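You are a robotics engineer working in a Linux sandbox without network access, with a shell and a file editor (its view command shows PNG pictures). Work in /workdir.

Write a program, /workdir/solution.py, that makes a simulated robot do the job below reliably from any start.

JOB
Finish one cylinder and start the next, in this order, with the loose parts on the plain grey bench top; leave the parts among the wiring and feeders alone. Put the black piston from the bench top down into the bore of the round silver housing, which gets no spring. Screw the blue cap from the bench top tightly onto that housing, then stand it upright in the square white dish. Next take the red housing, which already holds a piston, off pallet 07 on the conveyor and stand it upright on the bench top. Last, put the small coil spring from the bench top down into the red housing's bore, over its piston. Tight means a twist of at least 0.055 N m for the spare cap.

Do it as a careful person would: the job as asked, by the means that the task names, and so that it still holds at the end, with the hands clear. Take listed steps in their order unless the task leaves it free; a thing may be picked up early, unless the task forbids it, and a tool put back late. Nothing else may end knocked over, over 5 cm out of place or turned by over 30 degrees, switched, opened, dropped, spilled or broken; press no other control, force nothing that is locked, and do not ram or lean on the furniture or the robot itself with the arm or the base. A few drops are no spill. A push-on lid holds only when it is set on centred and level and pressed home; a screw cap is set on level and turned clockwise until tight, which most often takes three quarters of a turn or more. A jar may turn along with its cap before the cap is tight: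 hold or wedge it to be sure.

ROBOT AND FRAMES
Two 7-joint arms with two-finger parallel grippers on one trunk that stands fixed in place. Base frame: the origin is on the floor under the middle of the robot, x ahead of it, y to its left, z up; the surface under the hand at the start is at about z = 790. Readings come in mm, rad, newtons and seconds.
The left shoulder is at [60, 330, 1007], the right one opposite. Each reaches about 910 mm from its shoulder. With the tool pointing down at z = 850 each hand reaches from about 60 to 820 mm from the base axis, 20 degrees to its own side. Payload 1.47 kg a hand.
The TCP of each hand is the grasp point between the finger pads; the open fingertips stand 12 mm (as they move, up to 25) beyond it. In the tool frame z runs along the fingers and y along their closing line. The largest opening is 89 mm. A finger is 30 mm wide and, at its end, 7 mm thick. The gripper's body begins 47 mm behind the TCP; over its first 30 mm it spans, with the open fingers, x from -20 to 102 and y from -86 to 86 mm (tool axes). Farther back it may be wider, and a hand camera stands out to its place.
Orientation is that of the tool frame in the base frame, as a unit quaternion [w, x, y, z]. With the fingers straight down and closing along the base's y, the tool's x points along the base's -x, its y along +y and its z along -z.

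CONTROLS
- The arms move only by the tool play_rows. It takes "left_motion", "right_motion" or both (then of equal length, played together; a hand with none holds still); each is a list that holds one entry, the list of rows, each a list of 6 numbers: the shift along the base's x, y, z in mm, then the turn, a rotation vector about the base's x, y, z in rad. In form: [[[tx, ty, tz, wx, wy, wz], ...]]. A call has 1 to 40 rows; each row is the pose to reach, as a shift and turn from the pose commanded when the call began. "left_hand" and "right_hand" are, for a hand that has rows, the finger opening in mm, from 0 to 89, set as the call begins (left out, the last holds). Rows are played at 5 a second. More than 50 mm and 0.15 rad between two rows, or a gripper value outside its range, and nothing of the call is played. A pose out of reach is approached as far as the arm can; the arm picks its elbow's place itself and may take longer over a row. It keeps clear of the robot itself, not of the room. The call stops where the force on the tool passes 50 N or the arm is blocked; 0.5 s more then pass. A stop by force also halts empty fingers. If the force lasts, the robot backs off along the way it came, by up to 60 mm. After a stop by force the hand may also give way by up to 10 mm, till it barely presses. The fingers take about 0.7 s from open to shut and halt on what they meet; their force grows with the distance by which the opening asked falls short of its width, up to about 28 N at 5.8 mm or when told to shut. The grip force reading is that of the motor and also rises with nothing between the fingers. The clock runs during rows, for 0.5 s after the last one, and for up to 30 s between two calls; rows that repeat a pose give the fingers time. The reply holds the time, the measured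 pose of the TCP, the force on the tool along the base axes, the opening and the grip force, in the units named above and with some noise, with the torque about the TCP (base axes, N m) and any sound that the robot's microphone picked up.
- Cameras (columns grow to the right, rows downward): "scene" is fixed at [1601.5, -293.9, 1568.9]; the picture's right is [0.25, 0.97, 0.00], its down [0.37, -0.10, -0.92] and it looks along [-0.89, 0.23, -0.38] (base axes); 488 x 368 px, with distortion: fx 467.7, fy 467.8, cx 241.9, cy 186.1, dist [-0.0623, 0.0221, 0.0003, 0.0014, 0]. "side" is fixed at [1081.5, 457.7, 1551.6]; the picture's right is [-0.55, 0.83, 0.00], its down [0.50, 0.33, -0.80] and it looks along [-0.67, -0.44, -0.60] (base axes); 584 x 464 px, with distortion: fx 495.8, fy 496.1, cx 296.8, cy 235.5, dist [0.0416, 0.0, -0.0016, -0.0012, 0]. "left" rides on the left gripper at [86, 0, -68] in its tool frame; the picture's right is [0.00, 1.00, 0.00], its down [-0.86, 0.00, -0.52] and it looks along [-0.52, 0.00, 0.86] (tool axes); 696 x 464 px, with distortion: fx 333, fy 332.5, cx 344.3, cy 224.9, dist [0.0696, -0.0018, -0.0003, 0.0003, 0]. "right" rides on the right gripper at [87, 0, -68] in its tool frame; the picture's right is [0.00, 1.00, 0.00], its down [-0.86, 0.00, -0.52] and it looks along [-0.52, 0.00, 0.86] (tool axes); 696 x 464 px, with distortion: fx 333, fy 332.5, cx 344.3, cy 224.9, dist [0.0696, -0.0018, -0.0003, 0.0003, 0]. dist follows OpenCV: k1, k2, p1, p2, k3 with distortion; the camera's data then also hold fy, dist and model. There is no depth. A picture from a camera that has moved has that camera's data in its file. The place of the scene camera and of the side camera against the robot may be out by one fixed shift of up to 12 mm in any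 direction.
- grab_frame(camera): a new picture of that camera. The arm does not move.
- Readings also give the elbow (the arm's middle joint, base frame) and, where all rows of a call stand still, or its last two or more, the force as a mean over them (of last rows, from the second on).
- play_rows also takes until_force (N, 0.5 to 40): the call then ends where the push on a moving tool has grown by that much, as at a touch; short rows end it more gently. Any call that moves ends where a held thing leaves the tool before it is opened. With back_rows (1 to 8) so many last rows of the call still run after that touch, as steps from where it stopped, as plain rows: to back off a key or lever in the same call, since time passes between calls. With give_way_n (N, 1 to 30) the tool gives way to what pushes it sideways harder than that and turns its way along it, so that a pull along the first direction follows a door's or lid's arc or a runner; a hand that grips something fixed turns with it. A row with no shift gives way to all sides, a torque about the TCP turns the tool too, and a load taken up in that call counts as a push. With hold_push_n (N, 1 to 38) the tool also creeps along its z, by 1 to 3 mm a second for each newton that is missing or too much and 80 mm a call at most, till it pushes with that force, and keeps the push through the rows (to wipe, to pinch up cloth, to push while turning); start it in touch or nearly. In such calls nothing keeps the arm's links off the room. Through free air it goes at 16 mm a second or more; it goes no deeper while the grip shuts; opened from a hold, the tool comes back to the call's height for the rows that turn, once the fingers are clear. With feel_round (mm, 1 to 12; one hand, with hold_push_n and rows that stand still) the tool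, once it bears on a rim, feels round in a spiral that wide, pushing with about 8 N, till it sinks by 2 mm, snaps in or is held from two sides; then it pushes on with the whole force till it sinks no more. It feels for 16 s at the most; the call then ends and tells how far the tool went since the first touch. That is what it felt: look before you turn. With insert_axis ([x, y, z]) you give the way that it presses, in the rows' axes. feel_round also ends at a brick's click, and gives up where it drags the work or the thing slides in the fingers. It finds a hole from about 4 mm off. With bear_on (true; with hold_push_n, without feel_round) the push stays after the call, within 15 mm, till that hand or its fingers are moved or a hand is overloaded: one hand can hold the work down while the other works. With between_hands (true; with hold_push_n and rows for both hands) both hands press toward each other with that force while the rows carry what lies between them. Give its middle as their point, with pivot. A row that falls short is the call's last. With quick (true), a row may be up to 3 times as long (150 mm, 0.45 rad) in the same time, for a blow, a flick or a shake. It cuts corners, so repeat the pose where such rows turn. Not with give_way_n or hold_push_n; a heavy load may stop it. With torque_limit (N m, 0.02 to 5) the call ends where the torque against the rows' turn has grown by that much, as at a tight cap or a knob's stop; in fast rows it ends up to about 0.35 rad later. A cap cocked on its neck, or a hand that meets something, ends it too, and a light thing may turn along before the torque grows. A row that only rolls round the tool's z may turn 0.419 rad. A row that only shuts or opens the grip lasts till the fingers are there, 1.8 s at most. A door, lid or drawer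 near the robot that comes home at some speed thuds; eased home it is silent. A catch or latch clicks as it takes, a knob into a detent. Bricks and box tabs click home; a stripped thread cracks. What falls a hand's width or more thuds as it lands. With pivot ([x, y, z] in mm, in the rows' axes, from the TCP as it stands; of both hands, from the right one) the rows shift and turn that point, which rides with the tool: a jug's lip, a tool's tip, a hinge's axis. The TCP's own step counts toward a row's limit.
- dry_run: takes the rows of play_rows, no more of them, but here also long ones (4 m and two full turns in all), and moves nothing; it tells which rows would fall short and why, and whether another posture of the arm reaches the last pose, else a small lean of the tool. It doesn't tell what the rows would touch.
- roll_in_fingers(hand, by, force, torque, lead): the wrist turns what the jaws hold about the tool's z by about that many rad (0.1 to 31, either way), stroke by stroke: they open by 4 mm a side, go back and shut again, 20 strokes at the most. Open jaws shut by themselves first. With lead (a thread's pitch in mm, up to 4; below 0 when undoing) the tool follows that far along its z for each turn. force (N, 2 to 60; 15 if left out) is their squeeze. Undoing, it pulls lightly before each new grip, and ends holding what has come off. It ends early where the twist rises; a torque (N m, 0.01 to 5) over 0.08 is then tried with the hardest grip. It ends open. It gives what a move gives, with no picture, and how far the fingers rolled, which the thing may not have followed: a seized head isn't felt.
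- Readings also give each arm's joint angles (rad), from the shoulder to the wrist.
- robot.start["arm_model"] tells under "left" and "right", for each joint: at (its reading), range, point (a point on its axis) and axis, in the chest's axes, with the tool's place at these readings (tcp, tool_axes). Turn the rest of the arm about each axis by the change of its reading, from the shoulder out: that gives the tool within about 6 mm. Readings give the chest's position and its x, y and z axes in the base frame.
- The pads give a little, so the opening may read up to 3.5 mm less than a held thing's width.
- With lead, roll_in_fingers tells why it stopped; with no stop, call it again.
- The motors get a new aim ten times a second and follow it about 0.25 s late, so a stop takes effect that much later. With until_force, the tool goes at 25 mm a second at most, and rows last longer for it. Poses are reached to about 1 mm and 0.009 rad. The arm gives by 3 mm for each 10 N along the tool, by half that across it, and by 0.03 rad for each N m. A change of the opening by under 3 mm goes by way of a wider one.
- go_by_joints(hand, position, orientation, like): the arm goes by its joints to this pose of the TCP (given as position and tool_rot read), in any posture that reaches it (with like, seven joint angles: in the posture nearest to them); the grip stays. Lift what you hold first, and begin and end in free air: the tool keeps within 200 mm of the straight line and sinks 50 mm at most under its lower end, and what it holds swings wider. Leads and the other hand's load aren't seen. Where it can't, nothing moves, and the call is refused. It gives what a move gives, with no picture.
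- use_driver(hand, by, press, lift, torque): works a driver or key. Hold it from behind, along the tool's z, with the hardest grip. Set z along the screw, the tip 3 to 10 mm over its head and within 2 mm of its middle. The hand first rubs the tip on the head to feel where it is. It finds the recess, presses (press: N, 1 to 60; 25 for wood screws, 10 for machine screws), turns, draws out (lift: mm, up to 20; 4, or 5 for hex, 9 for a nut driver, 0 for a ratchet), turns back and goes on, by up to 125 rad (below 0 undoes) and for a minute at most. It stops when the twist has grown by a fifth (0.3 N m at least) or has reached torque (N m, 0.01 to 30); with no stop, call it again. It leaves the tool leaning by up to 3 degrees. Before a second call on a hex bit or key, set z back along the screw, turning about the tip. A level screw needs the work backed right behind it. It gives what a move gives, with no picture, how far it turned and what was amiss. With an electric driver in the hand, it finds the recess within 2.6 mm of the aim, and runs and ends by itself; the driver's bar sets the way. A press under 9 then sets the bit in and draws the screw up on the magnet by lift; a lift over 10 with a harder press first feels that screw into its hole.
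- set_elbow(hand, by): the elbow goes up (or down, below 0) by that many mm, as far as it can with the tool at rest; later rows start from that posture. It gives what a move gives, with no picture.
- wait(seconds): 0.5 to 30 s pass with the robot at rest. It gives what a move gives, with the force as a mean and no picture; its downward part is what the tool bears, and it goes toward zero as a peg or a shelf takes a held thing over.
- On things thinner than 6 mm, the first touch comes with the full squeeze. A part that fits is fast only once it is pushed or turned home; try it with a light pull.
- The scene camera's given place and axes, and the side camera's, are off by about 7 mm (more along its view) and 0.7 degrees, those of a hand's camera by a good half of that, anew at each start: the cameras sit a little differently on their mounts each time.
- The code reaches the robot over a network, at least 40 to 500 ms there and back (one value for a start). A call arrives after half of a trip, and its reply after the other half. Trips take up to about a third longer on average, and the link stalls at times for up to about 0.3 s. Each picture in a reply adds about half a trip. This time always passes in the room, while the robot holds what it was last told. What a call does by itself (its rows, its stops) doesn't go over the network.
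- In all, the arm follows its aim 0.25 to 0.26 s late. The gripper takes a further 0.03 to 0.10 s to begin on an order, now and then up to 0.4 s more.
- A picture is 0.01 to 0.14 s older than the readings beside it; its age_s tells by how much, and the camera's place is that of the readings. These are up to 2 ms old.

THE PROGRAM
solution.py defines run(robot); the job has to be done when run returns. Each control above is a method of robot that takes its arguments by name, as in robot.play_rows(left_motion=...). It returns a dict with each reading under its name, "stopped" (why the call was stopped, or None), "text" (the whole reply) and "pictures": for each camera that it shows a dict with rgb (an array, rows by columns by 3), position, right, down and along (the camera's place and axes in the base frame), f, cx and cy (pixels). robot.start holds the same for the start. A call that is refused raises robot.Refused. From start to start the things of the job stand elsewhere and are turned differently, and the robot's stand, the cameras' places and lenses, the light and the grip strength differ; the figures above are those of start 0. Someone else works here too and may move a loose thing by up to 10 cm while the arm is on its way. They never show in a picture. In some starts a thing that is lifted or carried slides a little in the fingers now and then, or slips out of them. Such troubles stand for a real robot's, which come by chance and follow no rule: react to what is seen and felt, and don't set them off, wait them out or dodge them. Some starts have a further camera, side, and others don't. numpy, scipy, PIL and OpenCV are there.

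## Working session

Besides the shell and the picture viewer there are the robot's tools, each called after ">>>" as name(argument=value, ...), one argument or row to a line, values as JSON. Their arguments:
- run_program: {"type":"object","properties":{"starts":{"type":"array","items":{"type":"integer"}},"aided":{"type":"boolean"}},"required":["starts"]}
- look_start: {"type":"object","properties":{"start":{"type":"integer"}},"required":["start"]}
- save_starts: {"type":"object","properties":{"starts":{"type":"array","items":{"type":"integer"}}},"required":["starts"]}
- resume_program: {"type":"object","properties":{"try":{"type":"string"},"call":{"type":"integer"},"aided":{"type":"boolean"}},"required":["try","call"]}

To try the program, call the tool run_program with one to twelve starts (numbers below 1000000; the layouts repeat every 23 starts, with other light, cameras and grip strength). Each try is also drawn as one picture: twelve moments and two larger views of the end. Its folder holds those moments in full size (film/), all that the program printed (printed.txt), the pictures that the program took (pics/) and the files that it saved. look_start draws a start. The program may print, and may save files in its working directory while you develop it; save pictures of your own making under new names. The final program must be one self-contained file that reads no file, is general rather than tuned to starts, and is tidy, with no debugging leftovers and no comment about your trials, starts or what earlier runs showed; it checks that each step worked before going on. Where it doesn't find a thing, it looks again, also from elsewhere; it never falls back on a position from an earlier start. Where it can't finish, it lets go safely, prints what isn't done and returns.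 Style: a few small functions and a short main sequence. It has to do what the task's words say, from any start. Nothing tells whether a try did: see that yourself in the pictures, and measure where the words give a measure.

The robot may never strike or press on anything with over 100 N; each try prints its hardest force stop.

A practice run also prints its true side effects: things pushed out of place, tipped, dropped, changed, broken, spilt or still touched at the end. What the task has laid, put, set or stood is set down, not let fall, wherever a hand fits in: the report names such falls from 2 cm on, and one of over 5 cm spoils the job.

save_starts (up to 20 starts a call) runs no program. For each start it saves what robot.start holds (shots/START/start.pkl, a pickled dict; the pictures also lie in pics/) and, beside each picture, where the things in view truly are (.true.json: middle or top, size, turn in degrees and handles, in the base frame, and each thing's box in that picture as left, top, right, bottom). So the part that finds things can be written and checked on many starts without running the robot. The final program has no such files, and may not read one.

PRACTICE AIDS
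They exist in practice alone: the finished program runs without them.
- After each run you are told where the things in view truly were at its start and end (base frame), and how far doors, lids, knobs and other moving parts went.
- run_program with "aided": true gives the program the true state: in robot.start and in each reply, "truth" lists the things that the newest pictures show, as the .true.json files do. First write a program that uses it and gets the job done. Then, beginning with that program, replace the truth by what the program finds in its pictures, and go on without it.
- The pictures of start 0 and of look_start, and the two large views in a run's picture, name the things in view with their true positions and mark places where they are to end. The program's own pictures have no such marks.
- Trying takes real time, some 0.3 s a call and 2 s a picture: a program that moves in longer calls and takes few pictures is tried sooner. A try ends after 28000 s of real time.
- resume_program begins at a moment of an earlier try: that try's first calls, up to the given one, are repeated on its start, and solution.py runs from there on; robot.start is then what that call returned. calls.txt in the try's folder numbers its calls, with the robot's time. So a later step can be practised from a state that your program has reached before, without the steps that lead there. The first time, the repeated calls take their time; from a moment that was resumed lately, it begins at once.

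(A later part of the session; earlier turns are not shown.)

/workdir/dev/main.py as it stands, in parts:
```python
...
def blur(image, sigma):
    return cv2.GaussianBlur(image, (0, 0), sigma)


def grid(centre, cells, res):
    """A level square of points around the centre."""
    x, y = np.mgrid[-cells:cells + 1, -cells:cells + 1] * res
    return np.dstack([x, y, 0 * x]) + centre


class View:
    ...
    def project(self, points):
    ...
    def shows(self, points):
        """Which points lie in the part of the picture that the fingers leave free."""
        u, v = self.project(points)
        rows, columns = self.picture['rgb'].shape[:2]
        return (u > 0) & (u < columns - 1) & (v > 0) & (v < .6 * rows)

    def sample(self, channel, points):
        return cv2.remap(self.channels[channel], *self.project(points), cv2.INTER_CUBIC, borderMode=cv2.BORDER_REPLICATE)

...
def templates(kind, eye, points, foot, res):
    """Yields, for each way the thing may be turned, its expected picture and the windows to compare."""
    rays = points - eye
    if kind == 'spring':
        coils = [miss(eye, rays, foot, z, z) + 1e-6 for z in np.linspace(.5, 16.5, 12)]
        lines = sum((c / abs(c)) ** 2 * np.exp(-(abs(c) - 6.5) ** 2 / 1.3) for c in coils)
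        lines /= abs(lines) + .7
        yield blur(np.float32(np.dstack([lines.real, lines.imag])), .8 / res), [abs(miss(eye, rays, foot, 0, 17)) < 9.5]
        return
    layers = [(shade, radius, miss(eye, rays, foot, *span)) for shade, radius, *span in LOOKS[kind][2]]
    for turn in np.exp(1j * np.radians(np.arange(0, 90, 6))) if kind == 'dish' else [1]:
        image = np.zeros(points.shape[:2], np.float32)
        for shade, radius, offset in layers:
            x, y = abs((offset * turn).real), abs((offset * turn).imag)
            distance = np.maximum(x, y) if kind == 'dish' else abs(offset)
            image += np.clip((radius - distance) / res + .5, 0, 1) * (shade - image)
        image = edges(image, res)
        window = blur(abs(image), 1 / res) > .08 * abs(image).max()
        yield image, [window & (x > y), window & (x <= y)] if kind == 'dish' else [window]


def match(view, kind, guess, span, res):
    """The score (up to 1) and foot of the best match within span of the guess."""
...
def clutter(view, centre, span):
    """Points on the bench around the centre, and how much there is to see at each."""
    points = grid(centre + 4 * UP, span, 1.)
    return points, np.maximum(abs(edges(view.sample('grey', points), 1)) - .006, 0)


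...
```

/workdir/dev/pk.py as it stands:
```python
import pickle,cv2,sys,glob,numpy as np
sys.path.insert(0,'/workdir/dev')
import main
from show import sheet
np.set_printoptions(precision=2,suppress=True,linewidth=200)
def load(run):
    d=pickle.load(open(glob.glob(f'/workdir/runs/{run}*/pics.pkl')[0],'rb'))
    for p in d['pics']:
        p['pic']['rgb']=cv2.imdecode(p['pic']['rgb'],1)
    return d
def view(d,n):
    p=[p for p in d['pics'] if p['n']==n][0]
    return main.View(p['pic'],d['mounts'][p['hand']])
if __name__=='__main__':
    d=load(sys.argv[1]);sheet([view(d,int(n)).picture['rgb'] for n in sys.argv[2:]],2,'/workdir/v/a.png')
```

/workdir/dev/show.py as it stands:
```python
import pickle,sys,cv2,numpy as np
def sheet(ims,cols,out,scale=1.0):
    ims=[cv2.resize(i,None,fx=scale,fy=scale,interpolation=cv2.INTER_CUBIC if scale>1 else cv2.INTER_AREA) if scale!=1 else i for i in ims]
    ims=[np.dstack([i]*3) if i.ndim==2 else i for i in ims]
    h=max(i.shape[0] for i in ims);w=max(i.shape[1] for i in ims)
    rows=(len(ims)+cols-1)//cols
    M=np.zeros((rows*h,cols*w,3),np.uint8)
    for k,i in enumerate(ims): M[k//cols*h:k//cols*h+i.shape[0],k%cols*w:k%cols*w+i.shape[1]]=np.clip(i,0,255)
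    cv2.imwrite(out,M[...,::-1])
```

View /workdir/v/a.png

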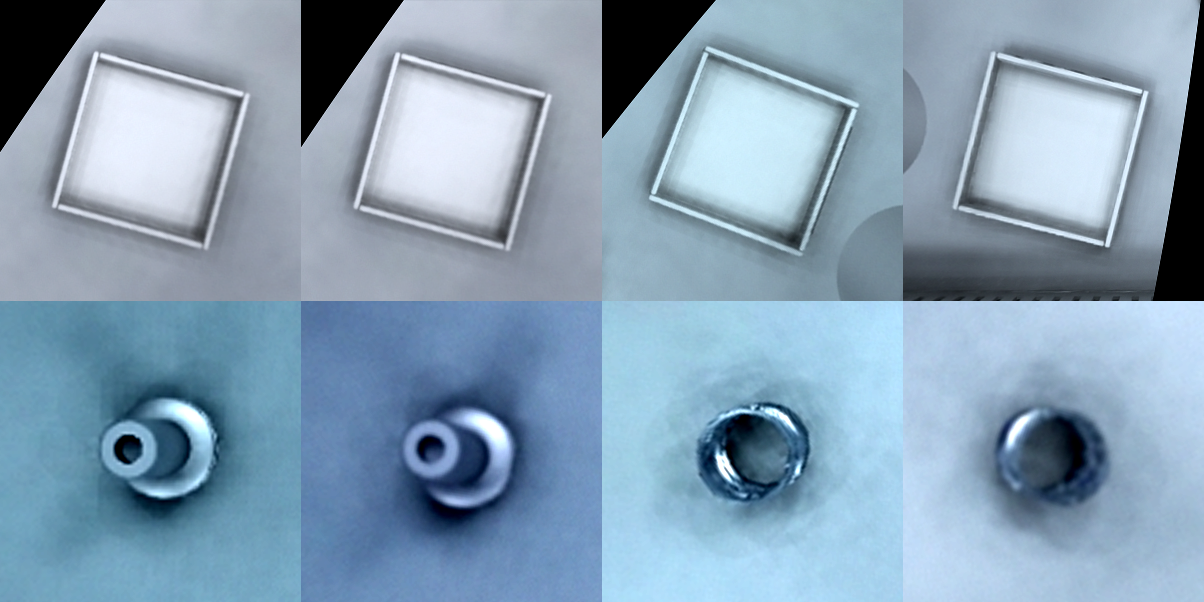

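```bash
cd /workdir/dev; cat > ds.py <<'E'
"""close looks from the logged runs: (run, n, kind, score, foot, truth dict)"""
from pk import *
import re
def looks(pattern):
    for path in sorted(glob.glob(f'/workdir/runs/{pattern}/trace.txt')):
        run=path.split('/')[-2];d=load(run);n=None;out={}
        for l in open(path):
            if ' PIC ' in l: n=int(l.split()[0])
            m=re.match(r'\s+match (.*?) (-?\d\.\d\d) \[(.*?)\]',l)
            if m: out[n,m[1]]=(float(m[2]),np.array(m[3].split(),float))
        for (n,k),(s,f) in out.items():
            T=[p for p in d['pics'] if p['n']==n][0]['truth'] or []
            near=[t['name'] for t in T if 'centre' in t and np.linalg.norm(np.array(t['centre'][:2])-f[:2])<6]
            yield run,n,k,s,f,near,(lambda d=d,n=n: view(d,n))
def crop(v,p,half,res):
    u,w=v.project(main.grid(np.array(p,float),round(half/res),res))
    return cv2.remap(v.picture['rgb'],u,w,cv2.INTER_CUBIC)
def st(i):
    i=i.astype(float);a,b=np.percentile(i,[.5,99.5]);return np.clip((i-a)/(b-a)*255,0,255)
E
cat > t9.py <<'E'
from ds import *
rows={}
for run,n,k,s,f,near,v in looks('023*'):
    key=(k,'large piston' in near,'coil spring' in near)
    if k in('housing','red housing') and s>.5 and run not in rows.setdefault(key,{}): rows[key][run]=st(crop(v(),f+25*main.UP,24,.24))
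ims=[]
for key in rows:
    l=list(rows[key].values())[:6];print(key,len(l));ims+=l+[l[0]*0]*(6-len(l))
sheet(ims,6,'/workdir/v/a.png')
E
python t9.py
```

```text
('housing', False, False) 6
('housing', True, False) 6
('red housing', False, False) 6
('red housing', False, True) 5
```

View /workdir/v/a.png

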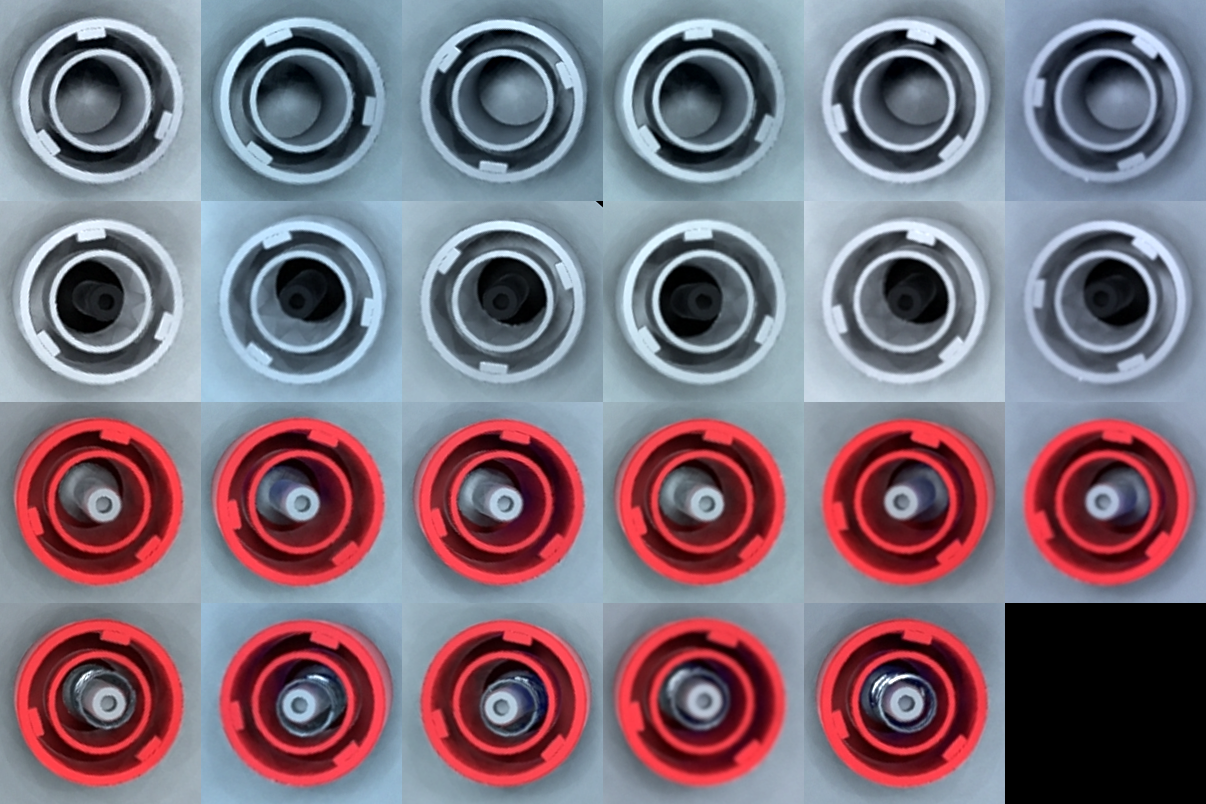

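```bash
cd /workdir/dev; sed -i 's/np.arange(0, 90, 6)/np.arange(0, 90, 3)/' main.py; cat > t9.py <<'E'
from ds import *
UP=main.UP
def ring(v,ch,c,r):
    a=np.linspace(0,2*np.pi,48,endpoint=False)
    return v.sample(ch,(c+r*np.c_[np.cos(a),np.sin(a),0*a])[None])[0]
R={}
for run,n,k,s,f,near,v in looks('02[13]*'):
    if k=='housing' and s>.5:
        v=v();R.setdefault(('dark','large piston' in near),[]).append(np.median(ring(v,'grey',f+27*UP,3))/np.median(ring(v,'grey',f+25*UP,11.2)))
    if k=='red housing' and s>.5:
        v=v();sc,rod=main.match(v,'rod',f,4,.25)
        R.setdefault(('rod','coil spring' in near),[]).append(sc)
        for r in (6,6.5): R.setdefault((f'red{r}','coil spring' in near),[]).append(np.percentile(ring(v,'red',rod+23*UP,r),80)/np.median(ring(v,'red',f+25*UP,11.2)))
    if k=='spring' and s>.3:
        v=v();R.setdefault(('veto',tuple(near)),[]).append((s,main.match(v,'rod',f-3*UP,3,.25)[0]))
    if k=='dish' and s>.1:
        v=v();R.setdefault(('dish',tuple(near)),[]).append((s,main.match(v,'dish',f,6,.8)[0]))
for k in sorted(R): print(k,np.array(R[k]).T)
E
python t9.py
```

```text
('dark', False) [0.56 0.64 0.49 0.41 0.42 0.4  0.45 0.58 0.54 0.58 0.57 0.71 0.73 0.45 0.48 0.46 0.6  0.63 0.71 0.71 0.72 0.42 0.4  0.47 0.43]
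('dark', True) [0.16 0.16 0.16 0.16 0.17 0.16 0.17 0.17 0.16 0.15 0.15 0.15 0.16 0.15 0.17 0.17 0.18 0.18 0.18 0.17 0.17 0.17 0.17 0.18 0.16 0.16 0.15 0.17 0.16 0.15 0.17 0.17 0.17]
('dish', ()) [[0.26 0.3  0.43 0.19 0.24 0.12 0.25 0.24 0.18]
 [0.25 0.24 0.45 0.15 0.24 0.09 0.25 0.24 0.12]]
('dish', ('weighing dish',)) [[0.68 0.7  0.7  0.73 0.68 0.68 0.68 0.5  0.53 0.72 0.76 0.73 0.77 0.69 0.69 0.75 0.75 0.55 0.54 0.43 0.43 0.42 0.45 0.42 0.43 0.42 0.43 0.44 0.43]
 [0.69 0.71 0.71 0.73 0.73 0.68 0.68 0.79 0.81 0.72 0.76 0.75 0.79 0.7  0.7  0.75 0.75 0.69 0.69 0.72 0.72 0.72 0.74 0.71 0.73 0.73 0.72 0.73 0.72]]
('red6', False) [0.51 0.68 0.61 0.67 0.68 0.7  0.55 0.68 0.66 0.71 0.65 0.62 0.61 0.72 0.71 0.56 0.64 0.66 0.62 0.57 0.62]
('red6', True) [-0.   -0.09 -0.05 -0.07 -0.01 -0.15 -0.02]
('red6.5', False) [0.59 0.72 0.68 0.75 0.74 0.76 0.63 0.78 0.78 0.7  0.71 0.7  0.69 0.81 0.81 0.74 0.76 0.75 0.72 0.62 0.66]
('red6.5', True) [-0.01  0.05  0.    0.06  0.34 -0.11 -0.08]
('rod', False) [0.92 0.92 0.91 0.91 0.91 0.91 0.91 0.92 0.91 0.91 0.9  0.91 0.91 0.93 0.92 0.91 0.91 0.92 0.92 0.92 0.92]
('rod', True) [0.73 0.88 0.89 0.85 0.85 0.89 0.72]
('veto', ()) [[0.4  0.33]
 [0.13 0.27]]
('veto', ('coil spring',)) [[0.82 0.84 0.79 0.8  0.81 0.83 0.81 0.81 0.78 0.77 0.77 0.78 0.75 0.82 0.82]
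 [0.2  0.24 0.08 0.24 0.11 0.18 0.32 0.36 0.4  0.36 0.06 0.05 0.14 0.2  0.18]]
('veto', ('small piston',)) [[0.62 0.62 0.61 0.63 0.55 0.56 0.59 0.58]
 [0.69 0.68 0.69 0.66 0.73 0.69 0.65 0.65]]
```

```bash
cd /workdir/dev; cat > t9.py <<'E'
from ds import *
UP=main.UP
H=(-6,-3,0,3,6,10,14,18,25)
def prof(v,k,f):
    out=[]
    for h in H:
        s,g=main.match(v,k,f+h*UP,12,.8);out.append(main.match(v,k,g,2,.3)[0])
    return np.array(out)
d=load('021_start6');print(H);print('rim',prof(view(d,72),'piston',np.array([418,-175,d['bench']])))
c={}
for run,n,k,s,f,near,v in looks('023_start[1257]'):
    if k in('piston','cap','spring','red housing','cylinder') and near and c.get((run,k)) is None and s>.5:
        c[run,k]=1;print(run,k,prof(v(),k,f))
E
python t9.py | sort -k2,2 -s
```

```text
(-6, -3, 0, 3, 6, 10, 14, 18, 25)
rim [0.4  0.52 0.64 0.73 0.79 0.79 0.73 0.61 0.38]
023_start2 cap [0.76 0.94 0.98 0.87 0.65 0.36 0.26 0.23 0.21]
023_start5 cap [0.81 0.96 0.96 0.82 0.57 0.32 0.24 0.23 0.21]
023_start7 cap [0.64 0.87 0.98 0.93 0.75 0.42 0.28 0.23 0.21]
023_start2 cylinder [0.64 0.9  0.98 0.84 0.55 0.3  0.24 0.23 0.19]
023_start5 cylinder [0.65 0.91 0.97 0.81 0.51 0.3  0.25 0.23 0.19]
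023_start7 cylinder [0.5  0.78 0.95 0.92 0.7  0.41 0.3  0.25 0.21]
023_start2 piston [0.89 0.95 0.96 0.94 0.87 0.75 0.59 0.47 0.36]
023_start5 piston [0.89 0.94 0.94 0.91 0.84 0.7  0.55 0.43 0.34]
023_start7 piston [0.83 0.91 0.94 0.93 0.89 0.78 0.64 0.51 0.38]
023_start2 red housing [0.65 0.8  0.81 0.67 0.44 0.32 0.34 0.34 0.33]
023_start5 red housing [0.66 0.81 0.82 0.67 0.43 0.24 0.24 0.33 0.33]
023_start7 red housing [0.54 0.72 0.81 0.75 0.56 0.31 0.25 0.28 0.31]
023_start2 spring [0.61 0.61 0.62 0.63 0.63 0.64 0.65 0.65 0.67]
023_start5 spring [0.54 0.54 0.55 0.56 0.57 0.59 0.6  0.61 0.63]
023_start7 spring [0.82 0.82 0.82 0.82 0.82 0.82 0.8  0.79 0.76]
```

```bash
cd /workdir/dev; cat > t10.py <<'E'
from ds import *
import time
UP=main.UP
N={'piston':'large piston','housing':'large-bore housing','cap':'spare cap','dish':'weighing dish','spring':'coil spring'}
def plain(v,k,f):
    pts,busy=main.clutter(v,f,90);r=np.linalg.norm((pts-f)[...,:2],axis=2);R=main.LOOKS[k][2][0][1]*1.4
    m=(r>R+8)&(r<R+32)&v.shows(pts)
    return (main.blur(busy,3)[m]>.002).mean(), np.median(v.sample('grey',pts)[m])
for path in sorted(glob.glob('/workdir/runs/02[13]*')):
    run=path.split('/')[-1];d=load(run);vs=[view(d,p['n']) for p in d['pics'][:6]]
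    T={}
    for p in d['pics'][:6]:
        for t in p['truth']:
            if 'centre' in t and t['centre'][2]<900: T[t['name']]=np.array(t['centre'][:2])
    for k in N:
        span,res=(110,1.5) if k=='dish' else (38,.8);found=[];t0=time.time()
        for v in vs:
            for tile in main.grid([*v.eye[:2],d['bench']],380//span//2+1,2*span-6).reshape(-1,3):
                if v.shows(main.grid(tile,2,span/2)).any():
                    s,f=main.match(v,k,tile,span,res)
                    if s>.65*main.LOOKS[k][1]: found.append((s,f,v))
        out=[];pl=[]
        for s,f,v in sorted(found,key=lambda x:-x[0]):
            if all(np.linalg.norm(f-o)>20 for o in pl):
                pl.append(f);nm=[n for n in T if np.linalg.norm(T[n]-f[:2])<14]
                out.append((k,'T' if N[k] in nm else (nm[0][:7] if nm else '-'),len(pl),s,f[:2],*plain(v,k,f)))
        for o in out: print(run,*o,sep='|')
E
time python t10.py > /tmp/sight.txt; wc -l /tmp/sight.txt; python - <<'E'
import numpy as np
np.set_printoptions(precision=2,suppress=True,linewidth=200)
L=[l.strip().split('|') for l in open('/tmp/sight.txt')]
for k in ('piston','housing','cap','dish','spring'):
    T=[l for l in L if l[1]==k and l[2]=='T'];F=[l for l in L if l[1]==k and l[2]!='T']
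    print(k,'true: rank',[int(l[3]) for l in T],'score',np.array([float(l[4]) for l in T]),'\n   busy',np.array([float(l[6]) for l in T]),'grey',np.array([float(l[7]) for l in T]))
    print('   false',len(F),'with busy<.5:',[(l[2],l[4][:4],l[5].replace(' ',''),l[6][:4],l[7][:4]) if 0 else (l[2],l[4][:4],l[6][:4],l[7][:4]) for l in F if float(l[6])<.5][:14])
E
```

```text
314 /tmp/sight.txt
piston true: rank [1, 1, 1, 1, 1, 1, 1, 1, 1, 1, 1, 1, 1, 1] score [0.92 0.92 0.71 0.75 0.89 0.88 0.89 0.94 0.92 0.69 0.84 0.88 0.71 0.94] 
   busy [0.04 0.07 0.07 0.01 0.04 0.02 0.03 0.03 0.4  0.06 0.02 0.04 0.18 0.04] grey [0.96 0.97 1.23 1.03 1.06 1.   1.02 0.97 1.1  1.2  1.03 1.06 1.18 1.04]
   false 11 with busy<.5: [('large-b', '0.49', '0.45', '0.87'), ('large-b', '0.60', '0.37', '0.91'), ('large-b', '0.61', '0.38', '0.94'), ('large-b', '0.61', '0.37', '0.92'), ('large-b', '0.57', '0.44', '0.92'), ('large-b', '0.48', '0.47', '0.91'), ('large-b', '0.49', '0.40', '0.90')]
housing true: rank [1, 1, 1, 2, 1, 1, 1, 1, 1, 1, 1, 1, 1, 1] score [0.74 0.78 0.79 0.43 0.72 0.78 0.78 0.81 0.78 0.78 0.78 0.74 0.77 0.8 ] 
   busy [0.22 0.06 0.01 0.03 0.54 0.17 0.25 0.02 0.36 0.01 0.05 0.1  0.06 0.06] grey [0.94 0.95 0.99 0.98 1.72 1.   1.   0.99 1.05 1.   0.98 1.   0.99 0.98]
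   false 9 with busy<.5: [('-', '0.35', '0.41', '1.09'), ('spare c', '0.52', '0.07', '0.99'), ('-', '0.32', '0.15', '1.05'), ('-', '0.34', '0.14', '1.12'), ('-', '0.34', '0.18', '1.07'), ('-', '0.34', '0.13', '1.07'), ('-', '0.41', '0.16', '1.14'), ('-', '0.36', '0.18', '1.17'), ('spare c', '0.33', '0.16', '1.04')]
cap true: rank [1, 1, 1, 1, 1, 1, 1, 1, 1, 1, 1, 1, 1, 1] score [0.95 0.92 0.93 0.69 0.9  0.94 0.92 0.95 0.94 0.94 0.95 0.94 0.97 0.93] 
   busy [0.01 0.   0.12 0.01 0.04 0.   0.21 0.   0.02 0.12 0.06 0.05 0.01 0.  ] grey [1.04 0.99 1.06 1.06 1.06 1.03 1.01 1.04 1.   1.07 1.   1.02 1.01 0.98]
   false 0 with busy<.5: []
dish true: rank [2, 1, 1, 2, 1, 1, 1, 1, 1, 1, 2, 1, 1, 1] score [0.55 0.77 0.58 0.44 0.67 0.47 0.68 0.8  0.75 0.77 0.45 0.7  0.45 0.81] 
   busy [0.24 0.37 0.04 0.02 0.17 0.11 0.3  0.05 0.06 0.06 0.03 0.15 0.35 0.25] grey [1.07 1.02 1.1  1.01 1.06 1.01 1.06 1.03 0.98 1.1  1.01 1.   1.02 1.24]
   false 38 with busy<.5: [('-', '0.62', '0.46', '0.96'), ('-', '0.39', '0.30', '0.80'), ('-', '0.42', '0.11', '0.96'), ('-', '0.39', '0.45', '0.97'), ('-', '0.30', '0.30', '0.85'), ('-', '0.32', '0.48', '1.07'), ('-', '0.41', '0.46', '1.01'), ('-', '0.41', '0.11', '0.95'), ('-', '0.40', '0.12', '0.94'), ('-', '0.61', '0.47', '0.98'), ('-', '0.35', '0.33', '0.90'), ('-', '0.30', '0.20', '1.06'), ('-', '0.46', '0.32', '0.96'), ('-', '0.39', '0.21', '0.94')]
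spring true: rank [1, 1, 2, 3, 5, 2, 1, 1, 1, 2, 4, 4, 1, 3] score [0.75 0.54 0.67 0.6  0.48 0.58 0.7  0.61 0.61 0.63 0.55 0.5  0.76 0.59] 
   busy [0.07 0.25 0.3  0.09 0.07 0.07 0.06 0.1  0.07 0.32 0.07 0.07 0.04 0.09] grey [1.01 0.99 1.06 0.99 1.06 1.03 1.05 1.05 1.14 1.06 0.99 1.06 1.02 1.01]
   false 186 with busy<.5: [('small p', '0.57', '0.07', '0.99'), ('large p', '0.53', '0.15', '0.94'), ('-', '0.47', '0.14', '1.00'), ('-', '0.47', '0.0', '1.07'), ('-', '0.46', '0.27', '0.99'), ('-', '0.45', '0.43', '0.89'), ('-', '0.53', '0.0', '1.02'), ('small p', '0.50', '0.08', '1.01'), ('-', '0.50', '0.0', '1.03'), ('-', '0.48', '0.13', '1.04'), ('large p', '0.48', '0.14', '1.02'), ('small p', '0.75', '0.05', '1.05'), ('-', '0.54', '0.19', '1.23'), ('-', '0.54', '0.00', '1.05')]
real	5m11.386s
user	5m4.020s
sys	0m0.714s
```

```bash
cd /workdir; for d in runs/023*; do grep -E '>>> (turned|top|twist)' $d/trace.txt | sed 's/>>> //; s/\[ */[/g; s/ *\]/]/g; s/  */ /g' | awk '{printf "%s | ", $0} END{print ""}' | sed 's/twist//g' | cut -c1-330; done; for d in runs/023*; do echo $d $(grep -E '>>> feel' $d/trace.txt | awk '{k=$3; gsub(/[\[\]]/," "); printf "%s%s ", (k!=p?" "k":":""), $NF; p=k}'); done
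```

```text
turned [1.42 -0.74 -0.1] [-0.9 1.2 6.] [0.08 0.03 0.] | top [-0.93 -0.41 0.73] [-0.2 0.7 0.6] |  [4.47 -5.61 -0.57] [-3. 0.7 30.1] [0.16 0.13 0.11] |  [6.07 -5.11 -0.57] [-1.7 0.2 30.6] [0.07 -0.02 0.18] |  [6.97 -6.21 -0.47] [1.6 -0.1 29.5] [-0.13 0.01 0.15] | 
turned [1.71 -1.01 0.1] [0.6 1. 5.2] [0.01 -0.06 0.02] | top [-0.91 0.18 1.67] [0.2 -0.2 0.] |  [4.59 -3.42 0.67] [-2.2 -0.9 28.6] [0.15 0.11 0.05] |  [5.39 -3.12 0.67] [-2.5 1. 30.1] [0.15 0.06 0.11] |  [7.39 -4.72 0.77] [2. 0.5 27.1] [-0.14 -0.09 0.06] | 
turned [-0.15 1.42 -0.3] [1. 0.7 5.4] [0.05 -0.05 0.04] | top [-0.55 -0.04 0.58] [-0.8 0.1 0.6] |  [2.25 7.16 -0.42] [-0.7 -0.4 28.9] [0.13 -0.02 0.24] |  [3.75 9.26 -0.42] [0.2 2.9 30.2] [-0.01 -0.35 0.19] |  [5.45 7.76 -0.12] [2.7 0.1 31.5] [-0.12 -0.03 0.16] | top [-0.19 1.15 0.88] [-0.6 0.2 0.7] |  [4.61 7.35 0.48] [1.4 -2.2
turned [0.81 -0.86 0.] [1. 0.4 5.8] [0.01 -0.02 0.03] | top [-0.12 1.15 1.84] [-0.6 -0.4 1.] |  [3.88 -0.95 1.04] [-4. 1.1 27.6] [0.1 0.41 0.09] |  [6.08 -3.55 0.94] [-0.8 -0.8 30.1] [0.08 0.21 0.08] |  [6.88 -4.05 0.74] [-0.1 -1.2 28.7] [-0.05 0.1 0.12] | 
turned [2.01 2.08 0.3] [1.5 0. 6.8] [-0.01 -0.06 0.03] | top [-0.29 -0.43 3.23] [0.2 -0.2 0.7] |  [2.01 3.97 2.73] [-2.8 -5.4 30.6] [-0.42 0.24 -0.02] |  [1.81 4.97 2.13] [-3.1 -4.2 28.5] [-0.33 0.31 0.01] |  [5.01 6.47 2.23] [1.4 -1.8 30.3] [-0.31 -0.04 0.16] | 
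turned [0.97 1.56 0.3] [1.7 -0.1 6.3] [-0.04 -0.09 0.04] | top [-0.41 -0.58 1.67] [0.1 0.9 0.9] |  [2.09 1.92 0.97] [-5. -5.9 28.7] [-0.38 0.34 -0.02] |  [4.29 4.12 0.87] [-1.4 -2.6 26.7] [-0.24 0.23 0.06] |  [6.49 4.92 0.77] [1.1 -1.6 29.8] [-0.24 0.09 0.12] | 
turned [1.51 0.12 1.3] [0.6 -0.8 5.8] [-0.02 0. 0.03] | top [-0.84 -0.07 3.66] [0. -0.1 0.6] |  [4.06 0.13 1.86] [-4.8 2.4 30.2] [0.11 0.39 -0.02] |  [4.46 -0.37 1.56] [-5.1 1.5 31.6] [0.13 0.46 0.05] |  [6.16 -2.27 1.76] [-1.3 -0.6 28.8] [-0.02 0.18 0.07] | 
turned [1.4 -0.81 -0.] [0.3 -0.3 5.4] [0.01 0.08 0.05] | top [-0.42 -0.3 1.27] [-0.3 0.7 0.1] |  [4.98 -3.3 0.67] [-3.2 -1. 30.2] [0.18 0.25 0.08] |  [5.88 -4.3 0.37] [-0.9 -1. 30.] [0.07 0.15 0.11] |  [6.38 -4.5 0.37] [-0.9 -1.2 29.6] [-0.01 0.15 0.12] | 
runs/023_start10 piston:-1.9 -1.9 -13.5 cap:-1.1 -3.4 -3.3 spring:-10.4
runs/023_start12 piston:-1.1 -1.1 -14.3 cap:-1.7 -3.5 -3.4 spring:-9.8
runs/023_start13 piston:-13.6 cap:-1.4 -3.7 -3.7 spring:-10. -10.1
runs/023_start2 piston:-14.2 cap:-0.1 -0.1 -3.5 -3.5
runs/023_start4 piston:-13.3 cap:-0.1 -0.1 -0.2 -0.3 -3.4 -3.5 spring:-10.
runs/023_start5 piston:-1.3 -1.3 -13.6 cap:-0.3 -0.5 -0.4 -3.3 -3.4
runs/023_start7 piston:-1.5 -1.5 -13.5 cap:-1.3 -2.3 -2.2 0. -0.5 -0.4 -1.1 -1.2 -0.9 -1.6 -2.3 spring:-2.8 -2.9 -9.5
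runs/023_start9 piston:-13.7 cap:-2.9 -3.2
```

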